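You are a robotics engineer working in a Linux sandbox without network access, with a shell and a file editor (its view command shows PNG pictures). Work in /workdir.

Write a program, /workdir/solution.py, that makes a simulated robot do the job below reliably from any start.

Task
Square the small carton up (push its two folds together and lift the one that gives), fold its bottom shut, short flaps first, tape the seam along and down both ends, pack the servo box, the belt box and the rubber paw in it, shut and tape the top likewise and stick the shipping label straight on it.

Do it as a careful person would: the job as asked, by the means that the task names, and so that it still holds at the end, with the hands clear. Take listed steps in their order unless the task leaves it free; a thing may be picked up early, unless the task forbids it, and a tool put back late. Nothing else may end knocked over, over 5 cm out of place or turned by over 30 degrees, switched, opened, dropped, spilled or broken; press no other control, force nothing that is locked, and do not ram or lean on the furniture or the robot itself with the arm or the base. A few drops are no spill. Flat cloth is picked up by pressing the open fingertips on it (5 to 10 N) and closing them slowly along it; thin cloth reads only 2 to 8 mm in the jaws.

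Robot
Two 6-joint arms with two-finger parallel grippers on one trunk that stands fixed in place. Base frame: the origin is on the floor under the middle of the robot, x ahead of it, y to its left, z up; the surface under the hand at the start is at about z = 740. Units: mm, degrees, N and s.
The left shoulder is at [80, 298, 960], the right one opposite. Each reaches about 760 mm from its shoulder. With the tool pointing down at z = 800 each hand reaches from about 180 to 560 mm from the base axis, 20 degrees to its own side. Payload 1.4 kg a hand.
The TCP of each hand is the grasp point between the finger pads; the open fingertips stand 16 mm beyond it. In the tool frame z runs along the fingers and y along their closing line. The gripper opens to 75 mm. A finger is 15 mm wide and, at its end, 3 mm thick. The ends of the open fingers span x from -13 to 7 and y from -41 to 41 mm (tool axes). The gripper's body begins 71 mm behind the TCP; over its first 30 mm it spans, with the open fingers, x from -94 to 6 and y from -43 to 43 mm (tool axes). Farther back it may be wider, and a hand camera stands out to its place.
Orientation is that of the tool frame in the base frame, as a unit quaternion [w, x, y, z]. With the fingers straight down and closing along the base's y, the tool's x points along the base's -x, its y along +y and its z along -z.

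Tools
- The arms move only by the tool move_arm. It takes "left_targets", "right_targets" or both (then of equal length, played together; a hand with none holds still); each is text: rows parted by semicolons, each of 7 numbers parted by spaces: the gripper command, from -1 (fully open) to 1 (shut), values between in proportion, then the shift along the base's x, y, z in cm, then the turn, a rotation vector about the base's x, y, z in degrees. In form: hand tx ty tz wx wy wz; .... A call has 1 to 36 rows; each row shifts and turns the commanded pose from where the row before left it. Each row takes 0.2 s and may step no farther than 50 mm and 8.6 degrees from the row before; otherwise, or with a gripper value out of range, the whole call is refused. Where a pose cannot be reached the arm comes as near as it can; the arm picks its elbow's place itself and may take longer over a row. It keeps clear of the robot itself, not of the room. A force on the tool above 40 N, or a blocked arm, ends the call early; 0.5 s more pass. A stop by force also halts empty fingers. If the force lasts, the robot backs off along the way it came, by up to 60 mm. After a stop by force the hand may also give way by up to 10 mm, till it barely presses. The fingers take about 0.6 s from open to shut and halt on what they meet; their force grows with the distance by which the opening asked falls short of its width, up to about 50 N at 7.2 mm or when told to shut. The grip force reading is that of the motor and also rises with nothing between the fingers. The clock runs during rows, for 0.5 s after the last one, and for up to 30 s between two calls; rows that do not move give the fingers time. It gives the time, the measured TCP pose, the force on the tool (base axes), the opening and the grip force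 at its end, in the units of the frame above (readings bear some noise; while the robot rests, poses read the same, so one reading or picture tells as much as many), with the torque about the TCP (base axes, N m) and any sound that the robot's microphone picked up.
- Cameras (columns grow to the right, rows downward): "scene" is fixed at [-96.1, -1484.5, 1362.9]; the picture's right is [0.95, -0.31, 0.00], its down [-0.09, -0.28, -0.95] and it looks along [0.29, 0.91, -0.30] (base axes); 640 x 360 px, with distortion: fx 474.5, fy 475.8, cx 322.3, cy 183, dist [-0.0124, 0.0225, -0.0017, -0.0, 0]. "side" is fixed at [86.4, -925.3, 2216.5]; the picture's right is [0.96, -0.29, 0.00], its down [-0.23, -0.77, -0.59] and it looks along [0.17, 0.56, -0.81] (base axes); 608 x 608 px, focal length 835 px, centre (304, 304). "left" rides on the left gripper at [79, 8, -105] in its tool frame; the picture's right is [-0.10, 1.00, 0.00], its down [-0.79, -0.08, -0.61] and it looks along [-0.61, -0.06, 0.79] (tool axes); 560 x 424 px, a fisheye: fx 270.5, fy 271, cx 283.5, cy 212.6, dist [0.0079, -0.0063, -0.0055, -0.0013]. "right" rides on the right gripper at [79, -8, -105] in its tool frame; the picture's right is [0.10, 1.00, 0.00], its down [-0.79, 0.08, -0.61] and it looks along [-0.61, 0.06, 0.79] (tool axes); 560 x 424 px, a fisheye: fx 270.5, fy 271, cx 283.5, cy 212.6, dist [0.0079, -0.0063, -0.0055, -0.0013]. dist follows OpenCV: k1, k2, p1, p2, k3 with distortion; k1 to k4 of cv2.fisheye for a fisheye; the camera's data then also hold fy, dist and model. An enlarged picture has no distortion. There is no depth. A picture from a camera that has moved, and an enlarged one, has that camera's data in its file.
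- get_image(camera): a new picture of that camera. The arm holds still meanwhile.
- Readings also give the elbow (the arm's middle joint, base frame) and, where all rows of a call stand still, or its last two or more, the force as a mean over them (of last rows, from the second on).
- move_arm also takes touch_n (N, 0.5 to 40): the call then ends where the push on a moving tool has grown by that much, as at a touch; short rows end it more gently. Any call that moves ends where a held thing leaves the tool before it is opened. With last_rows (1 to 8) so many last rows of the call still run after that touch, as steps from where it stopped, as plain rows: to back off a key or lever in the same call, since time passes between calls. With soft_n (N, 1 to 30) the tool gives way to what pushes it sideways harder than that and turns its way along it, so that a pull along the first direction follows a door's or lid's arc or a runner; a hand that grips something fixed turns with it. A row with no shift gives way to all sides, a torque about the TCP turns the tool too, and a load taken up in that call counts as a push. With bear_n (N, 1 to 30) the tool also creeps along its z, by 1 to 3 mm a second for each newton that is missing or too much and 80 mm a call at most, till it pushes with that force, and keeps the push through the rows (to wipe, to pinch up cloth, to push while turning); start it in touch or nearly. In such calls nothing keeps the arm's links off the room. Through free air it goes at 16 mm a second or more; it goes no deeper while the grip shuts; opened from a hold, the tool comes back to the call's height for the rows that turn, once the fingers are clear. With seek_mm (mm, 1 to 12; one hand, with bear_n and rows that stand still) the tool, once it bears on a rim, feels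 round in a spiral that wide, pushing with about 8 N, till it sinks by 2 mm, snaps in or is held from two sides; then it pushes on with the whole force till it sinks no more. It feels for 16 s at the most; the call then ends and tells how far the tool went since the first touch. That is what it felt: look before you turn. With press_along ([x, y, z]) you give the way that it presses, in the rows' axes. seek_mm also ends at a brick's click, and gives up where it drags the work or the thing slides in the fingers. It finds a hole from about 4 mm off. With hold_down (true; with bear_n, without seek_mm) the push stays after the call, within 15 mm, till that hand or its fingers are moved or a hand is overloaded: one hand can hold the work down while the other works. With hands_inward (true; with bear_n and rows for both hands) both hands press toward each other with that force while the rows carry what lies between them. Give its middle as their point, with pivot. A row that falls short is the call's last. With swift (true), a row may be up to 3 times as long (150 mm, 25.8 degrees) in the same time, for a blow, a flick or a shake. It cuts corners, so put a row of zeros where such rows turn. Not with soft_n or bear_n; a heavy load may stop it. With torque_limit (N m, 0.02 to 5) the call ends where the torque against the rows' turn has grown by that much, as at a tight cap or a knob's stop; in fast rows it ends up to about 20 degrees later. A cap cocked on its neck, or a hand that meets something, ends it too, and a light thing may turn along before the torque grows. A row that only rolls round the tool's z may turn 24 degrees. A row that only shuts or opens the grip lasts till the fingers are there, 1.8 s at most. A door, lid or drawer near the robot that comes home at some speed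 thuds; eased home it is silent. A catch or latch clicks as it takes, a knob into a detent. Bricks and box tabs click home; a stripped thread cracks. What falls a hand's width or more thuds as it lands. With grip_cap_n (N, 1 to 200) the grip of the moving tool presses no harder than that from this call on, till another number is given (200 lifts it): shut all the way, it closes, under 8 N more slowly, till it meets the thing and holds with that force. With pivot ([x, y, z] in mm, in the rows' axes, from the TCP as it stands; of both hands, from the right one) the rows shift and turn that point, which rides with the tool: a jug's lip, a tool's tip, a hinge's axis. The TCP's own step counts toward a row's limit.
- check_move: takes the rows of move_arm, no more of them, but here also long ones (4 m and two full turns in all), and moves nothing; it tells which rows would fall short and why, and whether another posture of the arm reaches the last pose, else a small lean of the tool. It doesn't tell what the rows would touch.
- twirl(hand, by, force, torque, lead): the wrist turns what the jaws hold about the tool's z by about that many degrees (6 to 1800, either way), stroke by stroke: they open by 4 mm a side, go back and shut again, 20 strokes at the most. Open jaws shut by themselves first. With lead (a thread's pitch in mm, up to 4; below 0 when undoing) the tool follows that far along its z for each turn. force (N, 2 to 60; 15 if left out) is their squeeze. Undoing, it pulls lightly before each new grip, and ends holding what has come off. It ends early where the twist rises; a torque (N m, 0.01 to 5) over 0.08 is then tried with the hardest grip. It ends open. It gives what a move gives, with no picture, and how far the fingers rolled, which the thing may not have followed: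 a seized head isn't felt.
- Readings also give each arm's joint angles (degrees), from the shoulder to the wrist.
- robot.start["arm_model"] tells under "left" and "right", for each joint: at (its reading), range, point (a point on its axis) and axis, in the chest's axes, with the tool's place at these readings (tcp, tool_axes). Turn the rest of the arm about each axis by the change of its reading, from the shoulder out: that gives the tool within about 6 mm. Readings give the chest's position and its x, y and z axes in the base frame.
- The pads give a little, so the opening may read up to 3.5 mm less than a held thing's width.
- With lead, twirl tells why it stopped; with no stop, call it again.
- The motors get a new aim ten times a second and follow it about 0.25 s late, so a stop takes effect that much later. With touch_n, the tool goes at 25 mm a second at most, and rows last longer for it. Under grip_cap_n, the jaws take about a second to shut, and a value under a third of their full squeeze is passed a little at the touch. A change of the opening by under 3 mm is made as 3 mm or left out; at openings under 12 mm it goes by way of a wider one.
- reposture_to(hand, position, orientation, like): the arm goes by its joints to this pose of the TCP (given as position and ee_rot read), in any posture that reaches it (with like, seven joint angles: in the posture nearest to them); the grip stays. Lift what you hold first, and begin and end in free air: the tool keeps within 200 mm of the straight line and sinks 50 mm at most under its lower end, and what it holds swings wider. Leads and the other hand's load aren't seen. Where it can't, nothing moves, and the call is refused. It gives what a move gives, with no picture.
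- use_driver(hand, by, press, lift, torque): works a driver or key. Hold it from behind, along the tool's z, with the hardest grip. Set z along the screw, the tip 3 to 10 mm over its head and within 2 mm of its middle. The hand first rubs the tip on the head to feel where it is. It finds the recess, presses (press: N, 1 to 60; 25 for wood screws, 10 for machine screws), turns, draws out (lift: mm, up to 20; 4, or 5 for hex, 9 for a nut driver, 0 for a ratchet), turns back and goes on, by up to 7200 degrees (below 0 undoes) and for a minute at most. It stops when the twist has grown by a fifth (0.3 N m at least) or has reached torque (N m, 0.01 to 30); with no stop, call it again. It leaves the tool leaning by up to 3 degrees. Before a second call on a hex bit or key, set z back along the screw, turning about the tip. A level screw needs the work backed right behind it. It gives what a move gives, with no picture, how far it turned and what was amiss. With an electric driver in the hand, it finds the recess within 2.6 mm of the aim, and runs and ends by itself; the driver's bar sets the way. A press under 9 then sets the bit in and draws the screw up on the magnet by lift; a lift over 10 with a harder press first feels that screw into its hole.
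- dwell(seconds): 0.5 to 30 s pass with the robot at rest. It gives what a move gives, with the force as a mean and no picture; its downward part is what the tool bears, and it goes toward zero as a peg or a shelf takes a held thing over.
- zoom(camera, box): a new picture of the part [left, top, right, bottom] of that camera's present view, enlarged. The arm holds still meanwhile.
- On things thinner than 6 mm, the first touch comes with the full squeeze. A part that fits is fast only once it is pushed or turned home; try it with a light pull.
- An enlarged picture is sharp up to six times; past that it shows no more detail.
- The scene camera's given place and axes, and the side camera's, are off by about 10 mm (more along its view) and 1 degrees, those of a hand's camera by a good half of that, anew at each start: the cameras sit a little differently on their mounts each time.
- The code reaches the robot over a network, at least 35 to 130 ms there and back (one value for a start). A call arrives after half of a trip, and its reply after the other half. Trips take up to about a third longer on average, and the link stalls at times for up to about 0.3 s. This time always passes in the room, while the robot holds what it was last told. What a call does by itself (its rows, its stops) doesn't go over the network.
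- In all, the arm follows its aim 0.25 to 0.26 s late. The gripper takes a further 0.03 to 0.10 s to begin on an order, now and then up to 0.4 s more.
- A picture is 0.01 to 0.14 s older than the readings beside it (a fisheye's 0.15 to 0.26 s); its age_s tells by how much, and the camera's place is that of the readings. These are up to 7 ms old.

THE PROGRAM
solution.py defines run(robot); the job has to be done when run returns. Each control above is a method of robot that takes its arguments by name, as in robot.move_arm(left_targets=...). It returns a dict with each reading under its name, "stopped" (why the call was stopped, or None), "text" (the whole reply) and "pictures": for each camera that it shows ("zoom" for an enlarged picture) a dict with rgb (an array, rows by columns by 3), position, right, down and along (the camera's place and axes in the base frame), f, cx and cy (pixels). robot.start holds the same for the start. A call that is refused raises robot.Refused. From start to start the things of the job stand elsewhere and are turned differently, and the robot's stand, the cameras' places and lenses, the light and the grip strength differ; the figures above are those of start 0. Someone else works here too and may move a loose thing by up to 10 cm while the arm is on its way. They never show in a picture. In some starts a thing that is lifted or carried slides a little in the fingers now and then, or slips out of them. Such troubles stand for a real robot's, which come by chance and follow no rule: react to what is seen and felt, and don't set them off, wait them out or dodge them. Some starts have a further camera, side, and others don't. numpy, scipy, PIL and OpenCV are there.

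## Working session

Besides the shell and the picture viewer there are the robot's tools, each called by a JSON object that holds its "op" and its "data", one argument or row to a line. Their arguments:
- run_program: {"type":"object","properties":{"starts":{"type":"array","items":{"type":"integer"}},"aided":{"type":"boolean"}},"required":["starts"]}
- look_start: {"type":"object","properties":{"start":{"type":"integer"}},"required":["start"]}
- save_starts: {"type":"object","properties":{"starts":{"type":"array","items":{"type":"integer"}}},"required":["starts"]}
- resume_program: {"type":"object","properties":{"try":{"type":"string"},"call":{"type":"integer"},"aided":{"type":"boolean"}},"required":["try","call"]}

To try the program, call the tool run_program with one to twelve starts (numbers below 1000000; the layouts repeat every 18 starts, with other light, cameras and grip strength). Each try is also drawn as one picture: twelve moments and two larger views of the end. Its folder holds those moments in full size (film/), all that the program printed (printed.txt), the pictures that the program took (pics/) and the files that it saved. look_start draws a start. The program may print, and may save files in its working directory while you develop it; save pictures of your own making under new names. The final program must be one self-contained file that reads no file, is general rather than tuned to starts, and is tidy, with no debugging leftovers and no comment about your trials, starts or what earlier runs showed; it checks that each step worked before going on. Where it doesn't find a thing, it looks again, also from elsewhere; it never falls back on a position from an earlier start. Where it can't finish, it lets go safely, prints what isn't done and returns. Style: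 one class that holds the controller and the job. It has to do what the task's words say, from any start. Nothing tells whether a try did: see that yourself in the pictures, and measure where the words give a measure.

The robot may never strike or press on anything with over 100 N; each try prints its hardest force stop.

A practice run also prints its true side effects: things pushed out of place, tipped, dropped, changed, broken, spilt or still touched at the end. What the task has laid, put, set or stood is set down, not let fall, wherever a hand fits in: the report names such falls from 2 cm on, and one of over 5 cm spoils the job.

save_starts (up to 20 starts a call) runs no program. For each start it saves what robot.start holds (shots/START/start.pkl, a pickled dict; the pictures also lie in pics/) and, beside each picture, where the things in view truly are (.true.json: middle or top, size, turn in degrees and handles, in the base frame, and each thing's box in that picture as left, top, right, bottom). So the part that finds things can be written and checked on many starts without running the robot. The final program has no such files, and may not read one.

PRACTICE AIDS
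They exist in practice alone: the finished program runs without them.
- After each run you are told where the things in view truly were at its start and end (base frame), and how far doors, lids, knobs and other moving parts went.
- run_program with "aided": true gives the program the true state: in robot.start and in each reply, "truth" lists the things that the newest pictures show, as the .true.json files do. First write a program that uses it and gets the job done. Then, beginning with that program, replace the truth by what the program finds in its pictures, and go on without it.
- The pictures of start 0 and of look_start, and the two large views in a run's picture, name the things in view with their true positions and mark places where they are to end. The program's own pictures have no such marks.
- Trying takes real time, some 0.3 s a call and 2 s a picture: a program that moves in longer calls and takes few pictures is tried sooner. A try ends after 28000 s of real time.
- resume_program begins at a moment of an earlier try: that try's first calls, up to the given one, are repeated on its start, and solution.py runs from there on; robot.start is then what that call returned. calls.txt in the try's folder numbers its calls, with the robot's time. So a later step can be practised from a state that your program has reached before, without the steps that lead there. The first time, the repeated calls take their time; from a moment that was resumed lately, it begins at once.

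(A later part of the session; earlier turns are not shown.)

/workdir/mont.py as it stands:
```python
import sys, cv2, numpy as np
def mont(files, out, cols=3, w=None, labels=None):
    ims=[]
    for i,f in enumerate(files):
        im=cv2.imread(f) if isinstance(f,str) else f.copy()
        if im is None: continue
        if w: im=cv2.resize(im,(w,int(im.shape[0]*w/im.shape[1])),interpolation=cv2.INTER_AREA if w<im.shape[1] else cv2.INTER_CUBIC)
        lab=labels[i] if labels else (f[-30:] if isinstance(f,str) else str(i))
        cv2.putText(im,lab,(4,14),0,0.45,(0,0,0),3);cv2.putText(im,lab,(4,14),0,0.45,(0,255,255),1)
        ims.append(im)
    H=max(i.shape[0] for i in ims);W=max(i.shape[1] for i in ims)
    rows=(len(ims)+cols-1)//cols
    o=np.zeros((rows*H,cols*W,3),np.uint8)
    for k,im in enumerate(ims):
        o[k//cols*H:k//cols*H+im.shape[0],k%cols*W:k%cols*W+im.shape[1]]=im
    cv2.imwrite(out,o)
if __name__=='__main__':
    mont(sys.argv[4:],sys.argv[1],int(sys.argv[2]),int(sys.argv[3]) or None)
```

```bash
cd /workdir && cat src/c_shapes.py
```

```text
# ------------------------------------------------------------------------------------------ shapes in pictures

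def tint_of(rgb):
    """Log brightness, log red over green and log green over blue: the last two hardly change in shadow."""
    red, green, blue = np.moveaxis(np.log(cv2.GaussianBlur(rgb.astype(np.float32), (0, 0), 0.9) + 10), -1, 0)
    return stack((red + green + blue) / 3, red - green, green - blue).astype(np.float32)


def ramp(value, low, high):
    """From -1 at `low` to 1 at `high`, and no farther."""
    return np.clip(2 * (value - low) / (high - low) - 1, -1, 1)


def warmth(tint):
    return tint[..., 1] + tint[..., 2]


def rosiness(tint):
    return tint[..., 1] - tint[..., 2]


def looks_card(tint):
    """These tests tell from -1 to 1 how well a tint, less the table's own, fits a material."""
    return np.minimum(ramp(warmth(tint), -0.05, 0.15), ramp(rosiness(tint), 0.4, 0.2))


def looks_brown(tint):
    return np.minimum(ramp(warmth(tint), -0.3, -0.12), ramp(np.abs(rosiness(tint)), 0.45, 0.25))


def looks_red(tint):
    return ramp(rosiness(tint), 0.3, 0.7)


def blueness(tint):
    return -tint[..., 2]


def blackness(tint):
    return -tint[..., 0] - 3 * np.maximum(np.abs(rosiness(tint) - 0.05) - 0.15, 0) - 2 * np.maximum(warmth(tint) + 0.2, 0)


def whiteness(tint):
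    return tint[..., 0] - np.maximum(warmth(tint) + 0.25, 0)


def edge_maps(view):
    """For eight directions across an edge, how clear such an edge is at each pixel, from 0 to 1."""
    du, dv = (cv2.Sobel(view.tint * np.float32([1, 3, 3]), -1, *order) for order in ((1, 0), (0, 1)))
    uu, uv, vv = dot(du, du), dot(du, dv), dot(dv, dv)
    total = uu + vv + 1e-9
    peak = cv2.dilate(total, np.ones((3, 3))) + 5 * np.median(total[view.clear > 0])
    strength = np.where(view.clear > 0, total / peak, 0)
    return [(strength * ((uu * cosd(a) ** 2 + uv * sind(2 * a) + vv * sind(a) ** 2) / total) ** 3).astype(np.float32)
            for a in np.arange(8) * 22.5]


def blurred_edges(views, blur):
    """Each view's edge maps, blurred and set one below the other. They are kept with the view."""
    for view in views:
        if 0 not in view.edges:
            view.edges[0] = edge_maps(view)
        if blur not in view.edges:
            view.edges[blur] = np.vstack([cv2.GaussianBlur(edges, (0, 0), blur) for edges in view.edges[0]])
    return [view.edges[blur] for view in views]


def outline(solids):
    """Samples along the edges of one set of solids: their part, and their place and direction in its half axes."""
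    samples = []
    for part, (halves, is_round) in enumerate(zip(solids.halves, solids.round)):
        size = 2 * norm(halves.T)
        if is_round:
            angles, ends = grid(np.linspace(0, 360, int(size[0] / 3), endpoint=False), (-1, 1)).T
            samples.append((part, heading(angles) + ends[:, None] * Z, heading(angles + 90)))
            continue
        for axis in np.flatnonzero(size > 8):
            count = int(size[axis] / 14) + 2
            places = grid((2 * np.arange(count) + 1) / count - 1, (-1, 1), (-1, 1))
            samples.append((part, np.roll(places, axis, 1), np.eye(3)[axis] + 0 * places))
    parts, places, directions = zip(*samples)
    return np.repeat(parts, list(map(len, places))), np.vstack(places), np.vstack(directions)


def spots(solids, parts, places):
    """The points that lie at these places in these parts."""
    weights = np.zeros((len(parts), len(solids.round), 4))
    weights[np.arange(len(parts)), parts] = np.c_[places, np.ones(len(parts))]
    frames = np.concatenate([np.swapaxes(solids.halves, -1, -2), solids.centres[..., None, :]], -2)
    return weights.reshape(len(parts), -1) @ frames.reshape(*frames.shape[:-3], -1, 3)


def unhidden(solids, points, eye):
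    """Which points none of the solids hides from the eye."""
    into = np.linalg.inv(solids.halves * np.where(solids.round[:, None], (0.8, 0.8, 1), 1)[:, None])
    start = ((points + 0.5 * unit(eye - points)) - solids.centres[:, None]) @ into.transpose(0, 2, 1)
    along = (eye - points) @ into.transpose(0, 2, 1) + 1e-9
    middle, half = -start / along, np.abs(0.999 / along)
    return ~(np.maximum((middle - half).max(-1), 0) < (middle + half).min(-1)).any(0)


def edge_score(views, maps, shape, about):
    """A function that tells for guesses near `about` how well the shape's edges lie on edges in the views.

    Also returns on how many samples it is based.
    """
    solids = shape(about)
    parts, places, directions = outline(solids)
    points = spots(solids, parts, places)
    onward = points + unit(np.einsum('nij,nj->ni', solids.halves[parts], directions))
    shown = []
    for view, image in zip(views, maps):
        uv = project(view, points)
        seen = unhidden(solids, points, view.p) & (sample(view.clear, uv) > 0)
        du, dv = (project(view, onward) - uv)[seen].T
        rows = np.round(atand(du, -dv) / 22.5) % 8 * len(view.clear)
        shown.append((view, image, seen, stack(0, rows)))
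    count = max(10, sum(seen.sum() for _, _, seen, _ in shown))

    def score(guesses):
        everywhere = spots(shape(guesses), parts, places)
        total = sum(sample(image, np.clip(project(view, everywhere[..., seen, :]), 0, np.flip(view.clear.shape) - 1)
                           + shift).sum(-1) for view, image, seen, shift in shown if seen.any())
        return (total + np.zeros(guesses.shape[:-1])) / count
    return score, count


def colour_score(views, images, shape, about):
    """A function that tells for guesses how well the shape's parts lie on its colour in the views."""
    halves = shape(about).halves
    inner = np.array([[0.7, 0.7, 0.7], [-0.7, -0.7, 0.7], [0.7, -0.7, -0.7], [-0.7, 0.7, -0.7], [0, 0, 0]])
    parts, places = np.repeat(np.arange(len(halves)), len(inner)), np.tile(inner, (len(halves), 1))

    def score(guesses):
        points = spots(shape(guesses), parts, places)
        return np.mean([sample(image, project(view, points)).mean(-1) for view, image in zip(views, images)], 0)
    return score


def placed(solids, origin, R):
    centres, halves, is_round = solids
    return Solids(origin[..., None, :] + centres @ np.swapaxes(R, -1, -2), R[..., None, :, :] @ halves, np.array(is_round))


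def blocks(*parts):
    """Upright solids from rows of middle, size and roundness."""
    return Solids(np.array([part[0] for part in parts], float), np.array([np.diag(part[1]) / 2 for part in parts]),
                  np.array([part[2] for part in parts]))


def standing(solids):
    """The shape of a rigid thing as a function of its x, y, yaw and, if given, its height above the table."""
    return lambda guess: placed(solids, stack(guess[..., 0], guess[..., 1], TABLE + guess[..., 3:].sum(-1)),
                                spin(Z, guess[..., 2]))


GUN = blocks((HANDLE, (126, 22, 34), False), (HUB, (73, 73, 52), True), (HUB, (106, 106, 48), True),
             (ROLLER, (24, 24, 50), True), ((7, -4.5, 1.5), (100, 53, 3), False))
GUN_RED = ((HANDLE - 10 * X, (120, 12, 12), False), (HUB + 24 * Z, (60, 60, 4), True))    # the hub shows on one side only
GUN_PROFILE = grid(0, (-60, 64), (0, 58))
GUN_SPHERES = np.array([[-135, -15, 29, 24], [-100, -15, 29, 24], [-20, -15, 29, 30], [37, 11, 29, 60],
                        [95, -25, 29, 36], [140, -42, 29, 30]], float)


def gun_frame(x, y, yaw, roll):
    """The gun's frame where it rests on the table, rolled about its length from the side on which it belongs."""
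    R = spin(Z, yaw) @ spin(X, roll)
    return Pose(vec(x, y, TABLE - (GUN_PROFILE @ R[2]).min()) - HUB[2] * R[:, 2] * (X + Y), R)


def gun_gap(one, other):
    """By how many millimetres and degrees two places of the gun differ."""
    return norm(np.r_[one[:2] - other[:2], 2 * wrap(one[2:] - other[2:])])


def resting(solids, roll):
    """The shape of the gun's solids, rolled so far, as a function of its x, y and yaw."""
    frame = gun_frame(0, 0, 0, roll)
    return standing(placed(solids, frame.p - TABLE * Z, frame.R))


def gun_grip(x, lean, camera_side):
    """The gun's pose in tool axes when its handle is gripped at x from above, leaning toward the roller."""
    R = axes(mix(-Z, X, lean), camera_side).T
    return Pose(-R @ vec(x, HANDLE[1], HANDLE[2] - 7), R)


TAPE_GRIP = gun_grip(-42, 15, X)
CARRY_GRIPS = [gun_grip(-58, lean, side) for lean, side in ((30, -X), (10, -X), (15, X), (-10, X), (-25, X))]


FLAT = Carton(0, 0, 0, 2.0, np.zeros(4), True, False)
SHEET_RIM = np.vstack([grid(np.linspace(-185, 185, 19), (-124, 124), 0), grid((-185, 185), np.linspace(-104, 104, 11), 0)])


def carton_shape(carton):
    """The carton's walls, working flaps, other flaps and tapes as a function of x, y, yaw, wall angle and four folds."""
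    def shape(guess):
        wall, folds = guess[..., 3], guess[..., 4:]
        across = heading(wall)
        along = X + 0 * across
        runs = np.stack([across, across, along, along], -2)
        outward = np.stack([heading(wall + 90), heading(wall - 90), 0 * along - Y, 0 * along + Y], -2)
        middles = np.stack([-LENGTH * along, LENGTH * along, -WIDTH * across, WIDTH * across], -2) / 2 + CARD / 2 * outward
        spans = vec(WIDTH, WIDTH, LENGTH, LENGTH)[:, None] / 2
        centres, halves = [middles], [stack(runs * spans, outward * CARD / 2, HINGES[:, None] * Z)]
        for end, angles in ((Z, folds), (-Z, 0 * folds + 90 * carton.shut)):
            centres.append(middles + HINGES[:, None] * end + FLAP / 2 * mix(end, -outward, angles))
            halves.append(stack(runs * (spans - 3), CARD / 2 * mix(outward, end, angles), FLAP / 2 * mix(end, -outward, angles)))
        for end in [Z] * carton.taped + [-Z] * carton.shut:
            centres.append(0 * along[..., None, :] + (HINGES[-1] + CARD / 2 - 21) * end)
            halves.append(stack((LENGTH / 2 + CARD + 1) * along, TAPE / 2 * across, 22 * Z)[..., None, :, :])
        height = CARD + WIDTH / 2 * sind(wall) if carton.lying else middle_height(carton)
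        return placed((np.concatenate(centres, -2), np.concatenate(halves, -3), [False] * (9 + len(centres))),
                      stack(guess[..., 0], guess[..., 1], TABLE + height), spin(Z, guess[..., 2]) @ spin(X, 90 * carton.lying))
    return shape


def middle_height(carton):
    """How high the middle of the standing carton's walls is above the table."""
    return HINGES[-1] + (CARD / 2 if carton.shut else FLAP)


def carton_numbers(carton):
    return np.r_[carton[:4], carton.flaps].astype(float)


def leeway(carton):
    """By how much each of the carton's numbers may be off after it has been handled."""
    opened = carton.wall > 5
    return np.r_[12, 12, 5, 1.5 if carton.shut or carton.taped else 5 * opened, np.full(4, 5 * (opened and not carton.taped))]


def carton_frame(carton):
    return on_table(carton.x, carton.y, carton.yaw)


def carton_box(carton):
    frame, solids = carton_frame(carton), carton_shape(carton)(carton_numbers(carton))
    corners = local(frame, solids.centres[:, None] + grid(*[(-1, 1)] * 3) @ solids.halves.transpose(0, 2, 1)).reshape(-1, 3)
    return Box(at(frame, *(corners.min(0) + corners.max(0)) / 2), frame.R, np.ptp(corners, axis=0) / 2)


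def crease(carton, flap):
    """The middle of the crease of a flap, with the x axis pointing into the carton and z out of its open end."""
    solids = carton_shape(carton)(carton_numbers(carton))
    _, outward, end = solids.halves[flap].T
    return Pose(solids.centres[flap] + end, axes(end, -outward))


def square_frame(carton):
    """The frame on the table that best fits a standing carton whose corners are not quite square."""
    return on_table(carton.x, carton.y, carton.yaw + (carton.wall - 90) / 2)


def top_of(carton):
    """How high the shut end of the standing carton is above the table."""
    return middle_height(carton) + HINGES[-1] + CARD


def tape_shown(view, carton, runs):
    """At which places along the seam, and on down the end walls, a view shows tape."""
    frame, end, run = square_frame(carton), LENGTH / 2 + CARD, runs[:, None]
    points = at(frame, np.clip(run, -end, end), vec(-42, -8, 8, 42), top_of(carton) - np.maximum(np.abs(run) - end, 0))
    normals = np.where(np.abs(run) > end, np.sign(run) * frame.R[:, 0], Z)
    uv = project(view, points)
    in_view = (sample(view.clear, uv) > 0).all(-1) & (dot(unit(view.p - points[:, 1]), normals) > 0.2)
    return in_view & (warmth(sample(view.tint, uv)) @ vec(-0.5, 0.5, 0.5, -0.5) > 0.12)


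def block_corners(length, width, height):
    return grid((-length / 2, length / 2), (-width / 2, width / 2), (0, height))


DOME = np.vstack([radius * heading(np.arange(0, 360, 20)) + z * Z for radius, z in ((21, 2), (22, 11), (17, 24), (8, 31))])
SERVO = Thing('servo box', rosiness, np.geomspace(0.08, 0.9, 12), (62, 44, 32), block_corners)
BELT = Thing('belt box', blueness, np.arange(0.1, 0.9, 0.08), (90, 40, 26), block_corners)
PAW = Thing('rubber paw', blackness, np.arange(-5, -2.6, 0.12), (44, 44, 33), lambda *size: DOME)
LABEL = Thing('label', whiteness, np.arange(4.2, 5.6, 0.08), (114, 76, 0), block_corners)
LABEL_SHEET = blocks((ZERO, (*LABEL.size[:2], 0.3), False))
# The short flaps sweep the carton's ends as they are folded, so all goes in its middle, with the paw on the servo box.
BERTHS = {'servo box': Berth(vec(0, -22, 5), 0, -4, -4), 'belt box': Berth(vec(2, 33, 8), 18, -10, 16),
          'rubber paw': Berth(vec(0, -22, 36), 0, -4, -7)}
COMPASS = heading(np.arange(0, 360, 15))


def fit_outline(view, rim, corners):
    """Lay the shadow that corners cast from the eye over a blob's rim, both in one level plane.

    The corners are given relative to that plane. Returns the x, y and yaw that fit best, and the mean miss.
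    """
    yaws = np.arange(-90, 90, 0.5 if np.ptp(corners[:, 2]) == 0 else 3)
    turned_corners, places = corners @ spin(Z, -yaws), np.tile((rim.min(0) + rim.max(0)) / 2, (len(yaws), 1))
    reach, weight = (rim @ COMPASS.T).max(0), 1
    for _ in range(4):
        rays = places[:, None] + turned_corners - view.p
        miss = reach - ((view.p + rays * (rim[0, 2] - view.p[2]) / rays[..., 2:]) @ COMPASS.T).max(1)
        places += 2 * (weight * miss) @ COMPASS / np.sum(weight + 0 * miss, -1, keepdims=True)
        weight = 1 / (1 + (miss / 4) ** 2)
    misses = np.minimum(np.abs(miss), 6).mean(-1)
    return (*places[misses.argmin(), :2], yaws[misses.argmin()], misses.min())


def blobs_like(view, thing, size, base, tint):
    """Rows of x, y, yaw and miss for all blobs, at all levels of its colour, that are about as large as a thing."""
    measure = np.where(view.clear > 0, thing.measure(tint), -np.inf)
    corners, fits = thing.corners(*size) - size[2] / 2 * Z, [(0, 0, 0, 6)]
    for level in thing.levels:
        mask = cv2.morphologyEx((measure > level).astype(np.uint8), cv2.MORPH_CLOSE, np.ones((3, 3)))
        for contour in cv2.findContours(mask, cv2.RETR_LIST, cv2.CHAIN_APPROX_SIMPLE)[0]:
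            rim = on_level(view, cv2.convexHull(contour)[:, 0], base + size[2] / 2)
            if 0.6 < cv2.contourArea(rim[:, :2].astype(np.float32)) / size[0] / size[1] < 2.4:
                fits.append(fit_outline(view, rim, corners))
    return np.array(fits)


def on_map(field, points):
    return sample(field, stack(points[..., 1] - MAP_Y[0], points[..., 0] - MAP_X[0]) / MAP_STEP)


def spread_over(places, points):
    """Points of a thing on the table, for each of many rows of its x, y and yaw."""
    return stack(places[..., :1], places[..., 1:2], TABLE) + points @ np.swapaxes(spin(Z, places[..., 2]), -1, -2)


def distances(mask):
    """For each cell of a map, how far it is to the nearest cell outside the mask."""
    return MAP_STEP * np.maximum(cv2.distanceTransform(mask, cv2.DIST_L2, 5) - 0.5, 0)
```

```bash
cd /workdir/runs/092_start120/pics && python3 /workdir/mont.py /workdir/v/a.png 4 420 401_left.png 402_right.png 404_left.png 406_right.png 423_left.png 424_right.png 445_left.png 446_right.png 458_left.png 459_right.png 470_left.png 471_right.png; cd /workdir; cat src/d_arm.py
```

```text
class Packer:
    """The controller of both arms, what it sees, and the job."""

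    def __init__(self, robot):
        self.robot = robot
        self.reading = robot.start
        self.random = np.random.default_rng(0)
        self.errors = {hand: np.zeros(12) for hand in HANDS}    # of six joint readings, camera place and camera turn
        self.mount = {}    # each hand camera's pose on its tool, as told
        self.wood = {}    # the table's tint in each hand camera
        self.order = {hand: self.read_pose(hand) for hand in HANDS}    # the commanded poses, in the robot's own terms
        self.lag = {hand: np.zeros(6) for hand in HANDS}    # what has to be added to an aim for the hand to get there
        self.opening = {hand: OPEN for hand in HANDS}
        self.load = {hand: () for hand in HANDS}    # spheres that cover what a hand holds
        self.busy = {hand: False for hand in HANDS}    # whether a hand presses on something or holds it
        self.heard = ''
        self.floor = TABLE + 130    # free travel stays above this height
        self.edge_room = self.free_room = None    # maps of the distance to the table's edge and to the things on it
        self.leaflet = self.gun = None
        self.carton = self.last_seen = None    # the carton as it should now be, and as it was last seen
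        self.sealed = False    # whether the end that is worked on was seen to be fully taped
        self.bench = self.dock = None    # where the carton is folded and taped, and where it is packed
        self.park = self.gun_home = None    # where the gun lies ready, and where it belongs
        self.held = {}    # the width of what a hand carries, and how to lay that down should the job break off
        self.slant = 0    # how far the fingers that hold the label point aside of its length
        self.to_pack = [SERVO, BELT, PAW]
        self.sights = {}    # where the small things were last seen

    # ------------------------------------------------------------------------------------------------ the arms

    def read_pose(self, hand):
        w, x, y, z = self.reading[f'{hand}_ee_rot']
        return Pose(vec(*self.reading[f'{hand}_position']), Rotation.from_quat([x, y, z, w]).as_matrix())

    def width(self, hand):
        return self.reading[f'{hand}_width']

    def true_pose(self, hand, read):
        return shifted(hand, read, lambda *arm: self.errors[hand][:6] + droop(*arm))

    def as_read(self, hand, true):
        return shifted(hand, true, lambda *arm: -self.errors[hand][:6] - droop(*arm))

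    def pose(self, hand):
        return self.true_pose(hand, self.read_pose(hand))

    def joints(self, hand):
        return inverse(hand, self.order[hand])[0]

    def command(self, hand, aim):
        """The pose to order for an aim, and whether it is turned as asked.

        Where the arm falls short, the tool leans outward, or else the joints stop at their ends.
        """
        def order(lean):
            R = spin(np.cross(aim.p - SHOULDER[hand], Z), lean) @ turned(self.lag[hand][3:]) @ aim.R
            pose = Pose(aim.p + self.lag[hand][:3] - R @ aim.tip, R)
            return pose if inverse(hand, pose)[1] < -12 else self.as_read(hand, loaded(hand, pose, aim.p, aim.force, aim.moment))
        for lean in range(0, 41, 2):
            pose = order(lean)
            if inverse(hand, pose)[1] > 2:
                return pose, lean == 0
        q, margin = inverse(hand, order(0))
        if margin < -10:
            raise RuntimeError(f'the {hand} hand cannot reach {aim.p.round()}')
        return forward(hand, np.clip(q, *(JOINT_RANGE + (3, -3)).T))[0], False

    def play(self, paths, step=35, swing=7, rest=0, **options):
        """Move hands together through lists of commanded poses, in rows of at most `step` mm and `swing` degrees."""
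        rows = []
        for leg in zip(*[zip([self.order[hand], *path], path) for hand, path in paths.items()]):
            moves = np.array([np.r_[end.p - start.p, rotvec(end.R @ start.R.T)] for start, end in leg])
            count = 1 + int(max(norm(moves[:, :3]).max() / step, norm(moves[:, 3:]).max() / swing))
            rows += [moves / count] * count
        rows += [np.zeros((len(paths), 6))] * rest
        self.heard = ''
        for first in range(0, len(rows), 36):
            self.run_rows(list(paths), np.array(rows[first:first + 36]), options)

    def run_rows(self, hands, rows, options):
        """Make one call with rows of shifts and turns for each hand, and keep track of the commanded poses."""
        targets = {f'{hand}_targets': rows_text(self.opening[hand], rows[:, i]) for i, hand in enumerate(hands)}
        self.reading = self.robot.move_arm(**targets, **options)
        self.heard += str(self.reading.get('heard') or '')
        trouble = self.reading['stopped']
        short = re.search(r'(left|right) hand out of reach.*?row (\d+).*?by ([\d.]+) mm and ([\d.]+)', self.reading['text'])
        if short and not trouble:
            trouble, rows = short[0], rows[:int(short[2])]
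            last = rows[-1, hands.index(short[1])]
            rows[-1] *= max(1 - (float(short[3]) + 5 * float(short[4])) / (norm(last[:3]) + 5 * norm(last[3:]) + 1e-6), 0)
        for row in rows:
            for hand, move in zip(hands, row):
                self.order[hand] = Pose(self.order[hand].p + move[:3], turned(move[3:]) @ self.order[hand].R)
        if self.reading['stopped']:
            self.order = {hand: self.read_pose(hand) for hand in HANDS}
        for hand, (width, _) in list(self.held.items()):
            if self.width(hand) < width - 8 or f'({hand} hand): the held thing left' in str(trouble):
                self.carries(hand, ())
                trouble = f'the {hand} hand has lost what it held'
        if trouble:
            raise RuntimeError(f'a move ended early: {trouble}')

    def carries(self, hand, spheres, put_back=None):
        """Note the spheres that cover what a hand now holds, if anything, and how to lay it down."""
        self.load[hand] = spheres
        self.held.pop(hand, None)
        if put_back:
            self.held[hand] = self.width(hand), put_back

    def drive(self, step=12, swing=5, gain=0.5, turn_gain=0.0, **aims):
        """Move hands in straight lines to an aim or through a list of aims, and learn how far they lag behind."""
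        aims = {hand: aim if isinstance(aim, list) else [aim] for hand, aim in aims.items()}
        commands = {hand: [self.command(hand, aim) for aim in path] for hand, path in aims.items()}
        self.play({hand: [pose for pose, _ in path] for hand, path in commands.items()}, step, swing)
        misses = {}
        for hand, path in aims.items():
            aim, pose, as_asked = path[-1], self.pose(hand), commands[hand][-1][1]
            self.busy[hand] = aim.force.any() or len(self.load[hand]) > 0
            misses[hand] = aim.p - at(pose, *aim.tip)
            self.lag[hand] = self.lag[hand] + np.r_[gain * (misses[hand] - aim.gives * (misses[hand] @ aim.gives)),
                                                    turn_gain * as_asked * rotvec(aim.R @ pose.R.T)]
            self.lag[hand] = np.clip(self.lag[hand], -vec(25, 25, 25, 8, 8, 8), vec(25, 25, 25, 8, 8, 8))
        return misses

    def settle(self, within=2.0, step=15, turn_gain=0.0, **aims):
        """Drive to aims in free air, and again until the hands are there."""
        for _ in range(4):
            if max(map(norm, self.drive(step, gain=0.8, turn_gain=turn_gain, **aims).values())) < within:
                return

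    def lower(self, hand, aims):
        """Bring open fingers down round a thing in short steps, and give up if they land on it."""
        for aim in aims:
            if self.drive(10, **{hand: aim})[hand][2] < -5 and self.reading[f'{hand}_wrist_force'][2] > 5:
                raise RuntimeError(f'the {hand} hand comes down on something')

    def grip(self, hand, opening, **options):
        self.opening[hand] = opening
        self.play({hand: [self.order[hand]]}, **options)
        return self.width(hand)

    def wait(self, seconds):
        self.reading = self.robot.dwell(seconds=seconds)

    def room(self, hand, q):
        """How much room postures have, beyond a margin, to the table's things, the robot, the leaflet and the carton."""
        centres, radii = self.spheres(hand, q)
        other, other_radii = self.spheres(OTHER[hand], inverse(OTHER[hand], self.read_pose(OTHER[hand]))[0])
        apart = (cdist(centres.reshape(-1, 3), other) - other_radii).min(-1).reshape(centres.shape[:-1])
        from_base = norm(centres[..., :-17, :2] - SHOULDER[hand][:2]) - radii[:-17]
        boxes = TRUNK + [box for box in (self.leaflet, self.carton and carton_box(self.carton)) if box]
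        return stack((centres[..., 2] - radii).min(-1) - self.floor, (apart - radii).min(-1) - 45, from_base.min(-1) - 90,
                     *[box_gap(box, centres, radii) - 25 for box in boxes])

    def spheres(self, hand, q):
        return arm_spheres(hand, q + self.errors[hand][:6], self.opening[hand], self.load[hand])

    def route(self, hand, goal):
        """Joint angles along a short free way to the posture `goal`, or None. Near its ends it may have less room."""
        start = self.joints(hand)
        lever = vec(6, 6, 5, 3, 3, 2)
        noise = self.random.normal(size=(400, 2, 6)) * np.linspace(0.3, 1.6, 400)[:, None, None] * (12, 12, 14, 18, 14, 14)
        vias = np.array([0.8 * start + 0.2 * goal, 0.2 * start + 0.8 * goal]) + noise - vec(0, 8, 3, -6, 0, 0)
        vias[::3] = (start + goal) / 2 + 1.5 * noise[::3, :1] - vec(0, 10, 3, -6, 0, 0)
        ways = [np.vstack([start, via, goal]) for via in np.clip(vias, JOINT_RANGE[:, 0] + 6, JOINT_RANGE[:, 1] - 6)]
        ways.sort(key=lambda corners: norm(np.diff(corners, axis=0) * lever).sum())
        for corners in [np.array([start, goal])] + ways:
            marks = np.r_[0, np.cumsum(norm(np.diff(corners, axis=0) * lever) + 1e-6)]
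            gone = np.linspace(0, marks[-1], int(marks[-1] / 20) + 2)
            q = stack(*[np.interp(gone, marks, angles) for angles in corners.T])
            room = self.room(hand, q)
            least = np.minimum(room[0] + 0.1 * gone[:, None], room[-1] + 0.1 * gone[::-1, None])
            if (room > np.minimum(least, 0) - 3).all() and np.allclose(inverse(hand, forward(hand, q)[0])[0], q):
                return q
        return None

    def travel(self, **goals):
        """Bring hands through free air, one after the other, to aims or to joint angles. An idle hand makes way."""
        idle = {hand for hand in HANDS if not self.busy[hand]}
        for hand, goal in goals.items():
            idle.discard(hand)
            self.lag[hand] = np.zeros(6)
            q = inverse(hand, self.command(hand, goal)[0])[0] if isinstance(goal, Aim) else goal
            may_yield = idle and q is not HOME
            path = None if may_yield and self.room(hand, q)[1] < 0 else self.route(hand, q)
            if path is None and may_yield:
                self.travel(**{OTHER[hand]: HOME})
                path = self.route(hand, q)
            if path is None:
                raise RuntimeError(f'the {hand} hand finds no free way')
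            self.follow(hand, path)

    def follow(self, hand, path):
        self.lag[hand] = np.zeros(6)
        self.play({hand: [Pose(p, R) for p, R in zip(*forward(hand, path[1:])[0])]}, rest=2)

    # --------------------------------------------------------------------------------------------- the cameras

    def camera_pose(self, view):
        tool, errors, mount = self.true_pose(view.hand, view.tool), self.errors[view.hand], self.mount[view.hand]
        return Pose(at(tool, *mount.p + errors[6:9]), tool.R @ turned(errors[9:]) @ mount.R)

    def picture(self, hand, show_load=False):
        """A view from a hand's camera, with the mask of the pixels that the robot does not cover."""
        shot = self.robot.get_image(camera=hand)['pictures'][hand]
        tool = self.read_pose(hand)
        self.mount.setdefault(hand, Pose(local(tool, shot['position']), tool.R.T @ axes(shot['along'], shot['right'])))
        view = SimpleNamespace(hand=hand, rgb=shot['rgb'], tint=tint_of(shot['rgb']), tool=tool, edges={},
                               dist=shot['dist'], focal=vec(shot['f'], shot['fy']), centre=vec(shot['cx'], shot['cy']))
        view.p, view.R = self.camera_pose(view)
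        view.clear = cv2.circle(np.zeros(view.rgb.shape[:2], np.uint8), view.centre.astype(int), 272, 255, -1)
        for arm in HANDS:
            centres, radii = arm_spheres(arm, inverse(arm, self.pose(arm))[0], self.width(arm),
                                         () if show_load else self.load[arm])
            for centre, radius in zip(local(view, centres), radii):
                if centre[2] > 0.3 * norm(centre) > 0.4 * radius:
                    cv2.circle(view.clear, pixels(view, centre).astype(int),
                               int(view.focal[0] * np.arcsin(radius / norm(centre))) + 8, 0, -1)
        return view

    def face(self, hand, target, bearing, elevation=55, distance=380):
        """Turn a hand's camera on a point from about the given bearing, elevation and distance, as the arm can manage."""
        if self.pose(hand).p[2] > self.floor:
            self.opening[hand] = SHUT
        stray = self.random.normal(size=(3000, 3)) * np.linspace(0.3, 2, 3000)[:, None]
        eyes = target + (distance + 30 * stray[:, :1]) * mix(heading(bearing + 15 * stray[:, 1]), Z,
                                                            np.minimum(elevation + 8 * stray[:, 2], 88))
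        R = axes(target - eyes, heading(self.random.uniform(0, 360, 3000))) @ axes(GAZE, X).T
        q, margin = inverse(hand, Pose(eyes - R @ CAMERA, R))
        cost = dot(stray, stray) + norm(q - self.joints(hand)) / 40
        for batch in np.array_split(np.argsort(np.where(margin > 8, cost, np.inf))[:1500], 10):
            goals = q[batch][(margin[batch] > 8) & (self.room(hand, q[batch]).min(-1) > 5)]
            for path in (self.route(hand, goal) for goal in goals[:2]):
                if path is not None:
                    return self.follow(hand, path)
        raise RuntimeError(f'the {hand} camera finds no place to look from')

    def look(self, hand, *where):
        self.face(hand, *where)
        return self.picture(hand)

    def calibrate(self, views):
        """Adjust views, features and the arms' errors until they agree. Returns the well-placed features."""
        tracks = feature_tracks(views)
        count, size = len(tracks), 6 * len(views)
        view_of, uv = map(np.array, zip(*[sight for track in tracks for sight in track]))
        point_of = np.repeat(np.arange(count), [len(track) for track in tracks])
        rays = np.array([bearings(views[i], pixel) for i, pixel in zip(view_of, uv)])
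        lens = views[0]
        for turn, scale in enumerate([15] * 3 + [6] * 3 + [2.5] * 3 + [1] * 9):
            eyes, R = np.array([view.p for view in views])[view_of], np.array([view.R for view in views])[view_of]
            if turn in (0, 3, 6, 9):
                points, good = triangulate(eyes, (R @ rays[..., None])[..., 0], point_of, count)
            seen = points[point_of] - eyes
            inside = (seen[:, None] @ R)[:, 0]
            error = pixels(lens, inside) - pixels(lens, rays)
            by_point = stack(*[pixels(lens, inside + 1e-3 * e) - pixels(lens, inside) for e in (X, Y, Z)]) \
                @ R.transpose(0, 2, 1) * 1e3
            by_view = np.concatenate([-by_point, np.cross(by_point, seen[:, None])], -1)
            weight = (good[point_of] / (1 + dot(error, error) / scale ** 2) / max(0.4, scale / 3) ** 2)[:, None, None]
            point_t, view_t = weight * by_point.transpose(0, 2, 1), weight * by_view.transpose(0, 2, 1)
            firmness = sum_by(point_of, point_t @ by_point, count) * (1 + 1e-4 * np.eye(3)) + 1e-7 * np.eye(3)
            point_pull = sum_by(point_of, point_t @ error[..., None], count)[..., 0]
            if turn == 12:
                bare = cv2.erode(np.float32(norm(self.table_tints(views)[..., 1:]) < 0.06), np.ones((3, 3)))
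                sure = good & (np.linalg.inv(firmness)[:, 2, 2] < 6) & (on_map(bare, points) > 0.5)
                sure &= np.abs(points[:, 2] - TABLE) < 25
                on_top = sure & (np.abs(points[:, 2] - np.median(points[sure, 2])) < 6)
            if turn >= 12:
                firmness[on_top, 2, 2] += 0.25
                point_pull[on_top, 2] += 0.25 * (points[on_top, 2] - TABLE)
            spread = np.linalg.inv(firmness)
            link = np.zeros((count, len(views), 6, 3))
            link[point_of, view_of] = view_t @ by_point
            link = link.reshape(count, size, 3)
            matrix, pull = self.arm_terms(views)
            matrix[:size, :size] += block_diag(*sum_by(view_of, view_t @ by_view, len(views))) \
                - np.tensordot(link @ spread, link, ((0, 2), (0, 2)))
            pull[:size] += sum_by(view_of, view_t @ error[..., None], len(views)).ravel() \
                - (link @ spread @ point_pull[..., None]).sum(0)[:, 0]
            change = -np.linalg.solve(matrix, pull)
            points = points - (spread @ (point_pull + change[:size] @ link)[..., None])[..., 0]
            for view, step in zip(views, change[:size].reshape(-1, 6)):
                view.p, view.R = view.p + step[:3], turned(np.degrees(step[3:])) @ view.R
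            for hand, step in zip(HANDS, change[size:].reshape(2, 12)):
                self.errors[hand] = self.errors[hand] + step
        if (np.bincount(view_of, good[point_of] & (norm(error) < 1), len(views)) > 20).mean() < 0.6:
            raise RuntimeError('the survey shows too little to calibrate the arms')
        return points[good & (np.trace(spread, axis1=1, axis2=2) < 9)]

    def arm_terms(self, views):
        """Normal equations that tie each view to its arm, and keep the arms' errors small."""
        size = 6 * len(views)
        prior = np.tile(np.repeat([1.5, 1.5, 5, 0.35], 3) ** -2.0, 2)
        slack = np.repeat([0.6, np.radians(0.09)], 3) ** -2.0
        matrix = np.diag(np.r_[np.zeros(size), prior])
        pull = np.r_[np.zeros(size), prior * np.concatenate([self.errors[hand] for hand in HANDS])]
        for i, view in enumerate(views):
            expected = self.camera_pose(view)
            tool, places, directions = forward(view.hand, inverse(view.hand, view.tool)[0])
            by_joints = np.radians(np.vstack([np.cross(directions, expected.p - places).T, directions.T]))
            slope = np.zeros((6, size + 24))
            slope[:, 6 * i:6 * i + 6] = np.eye(6)
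            first = size + 12 * HANDS.index(view.hand)
            slope[:, first:first + 12] = -np.hstack([by_joints, block_diag(tool.R, np.radians(tool.R))])
            matrix += slope.T * slack @ slope
            pull += slope.T * slack @ np.r_[view.p - expected.p, np.radians(rotvec(view.R @ expected.R.T))]
        return matrix, pull
```

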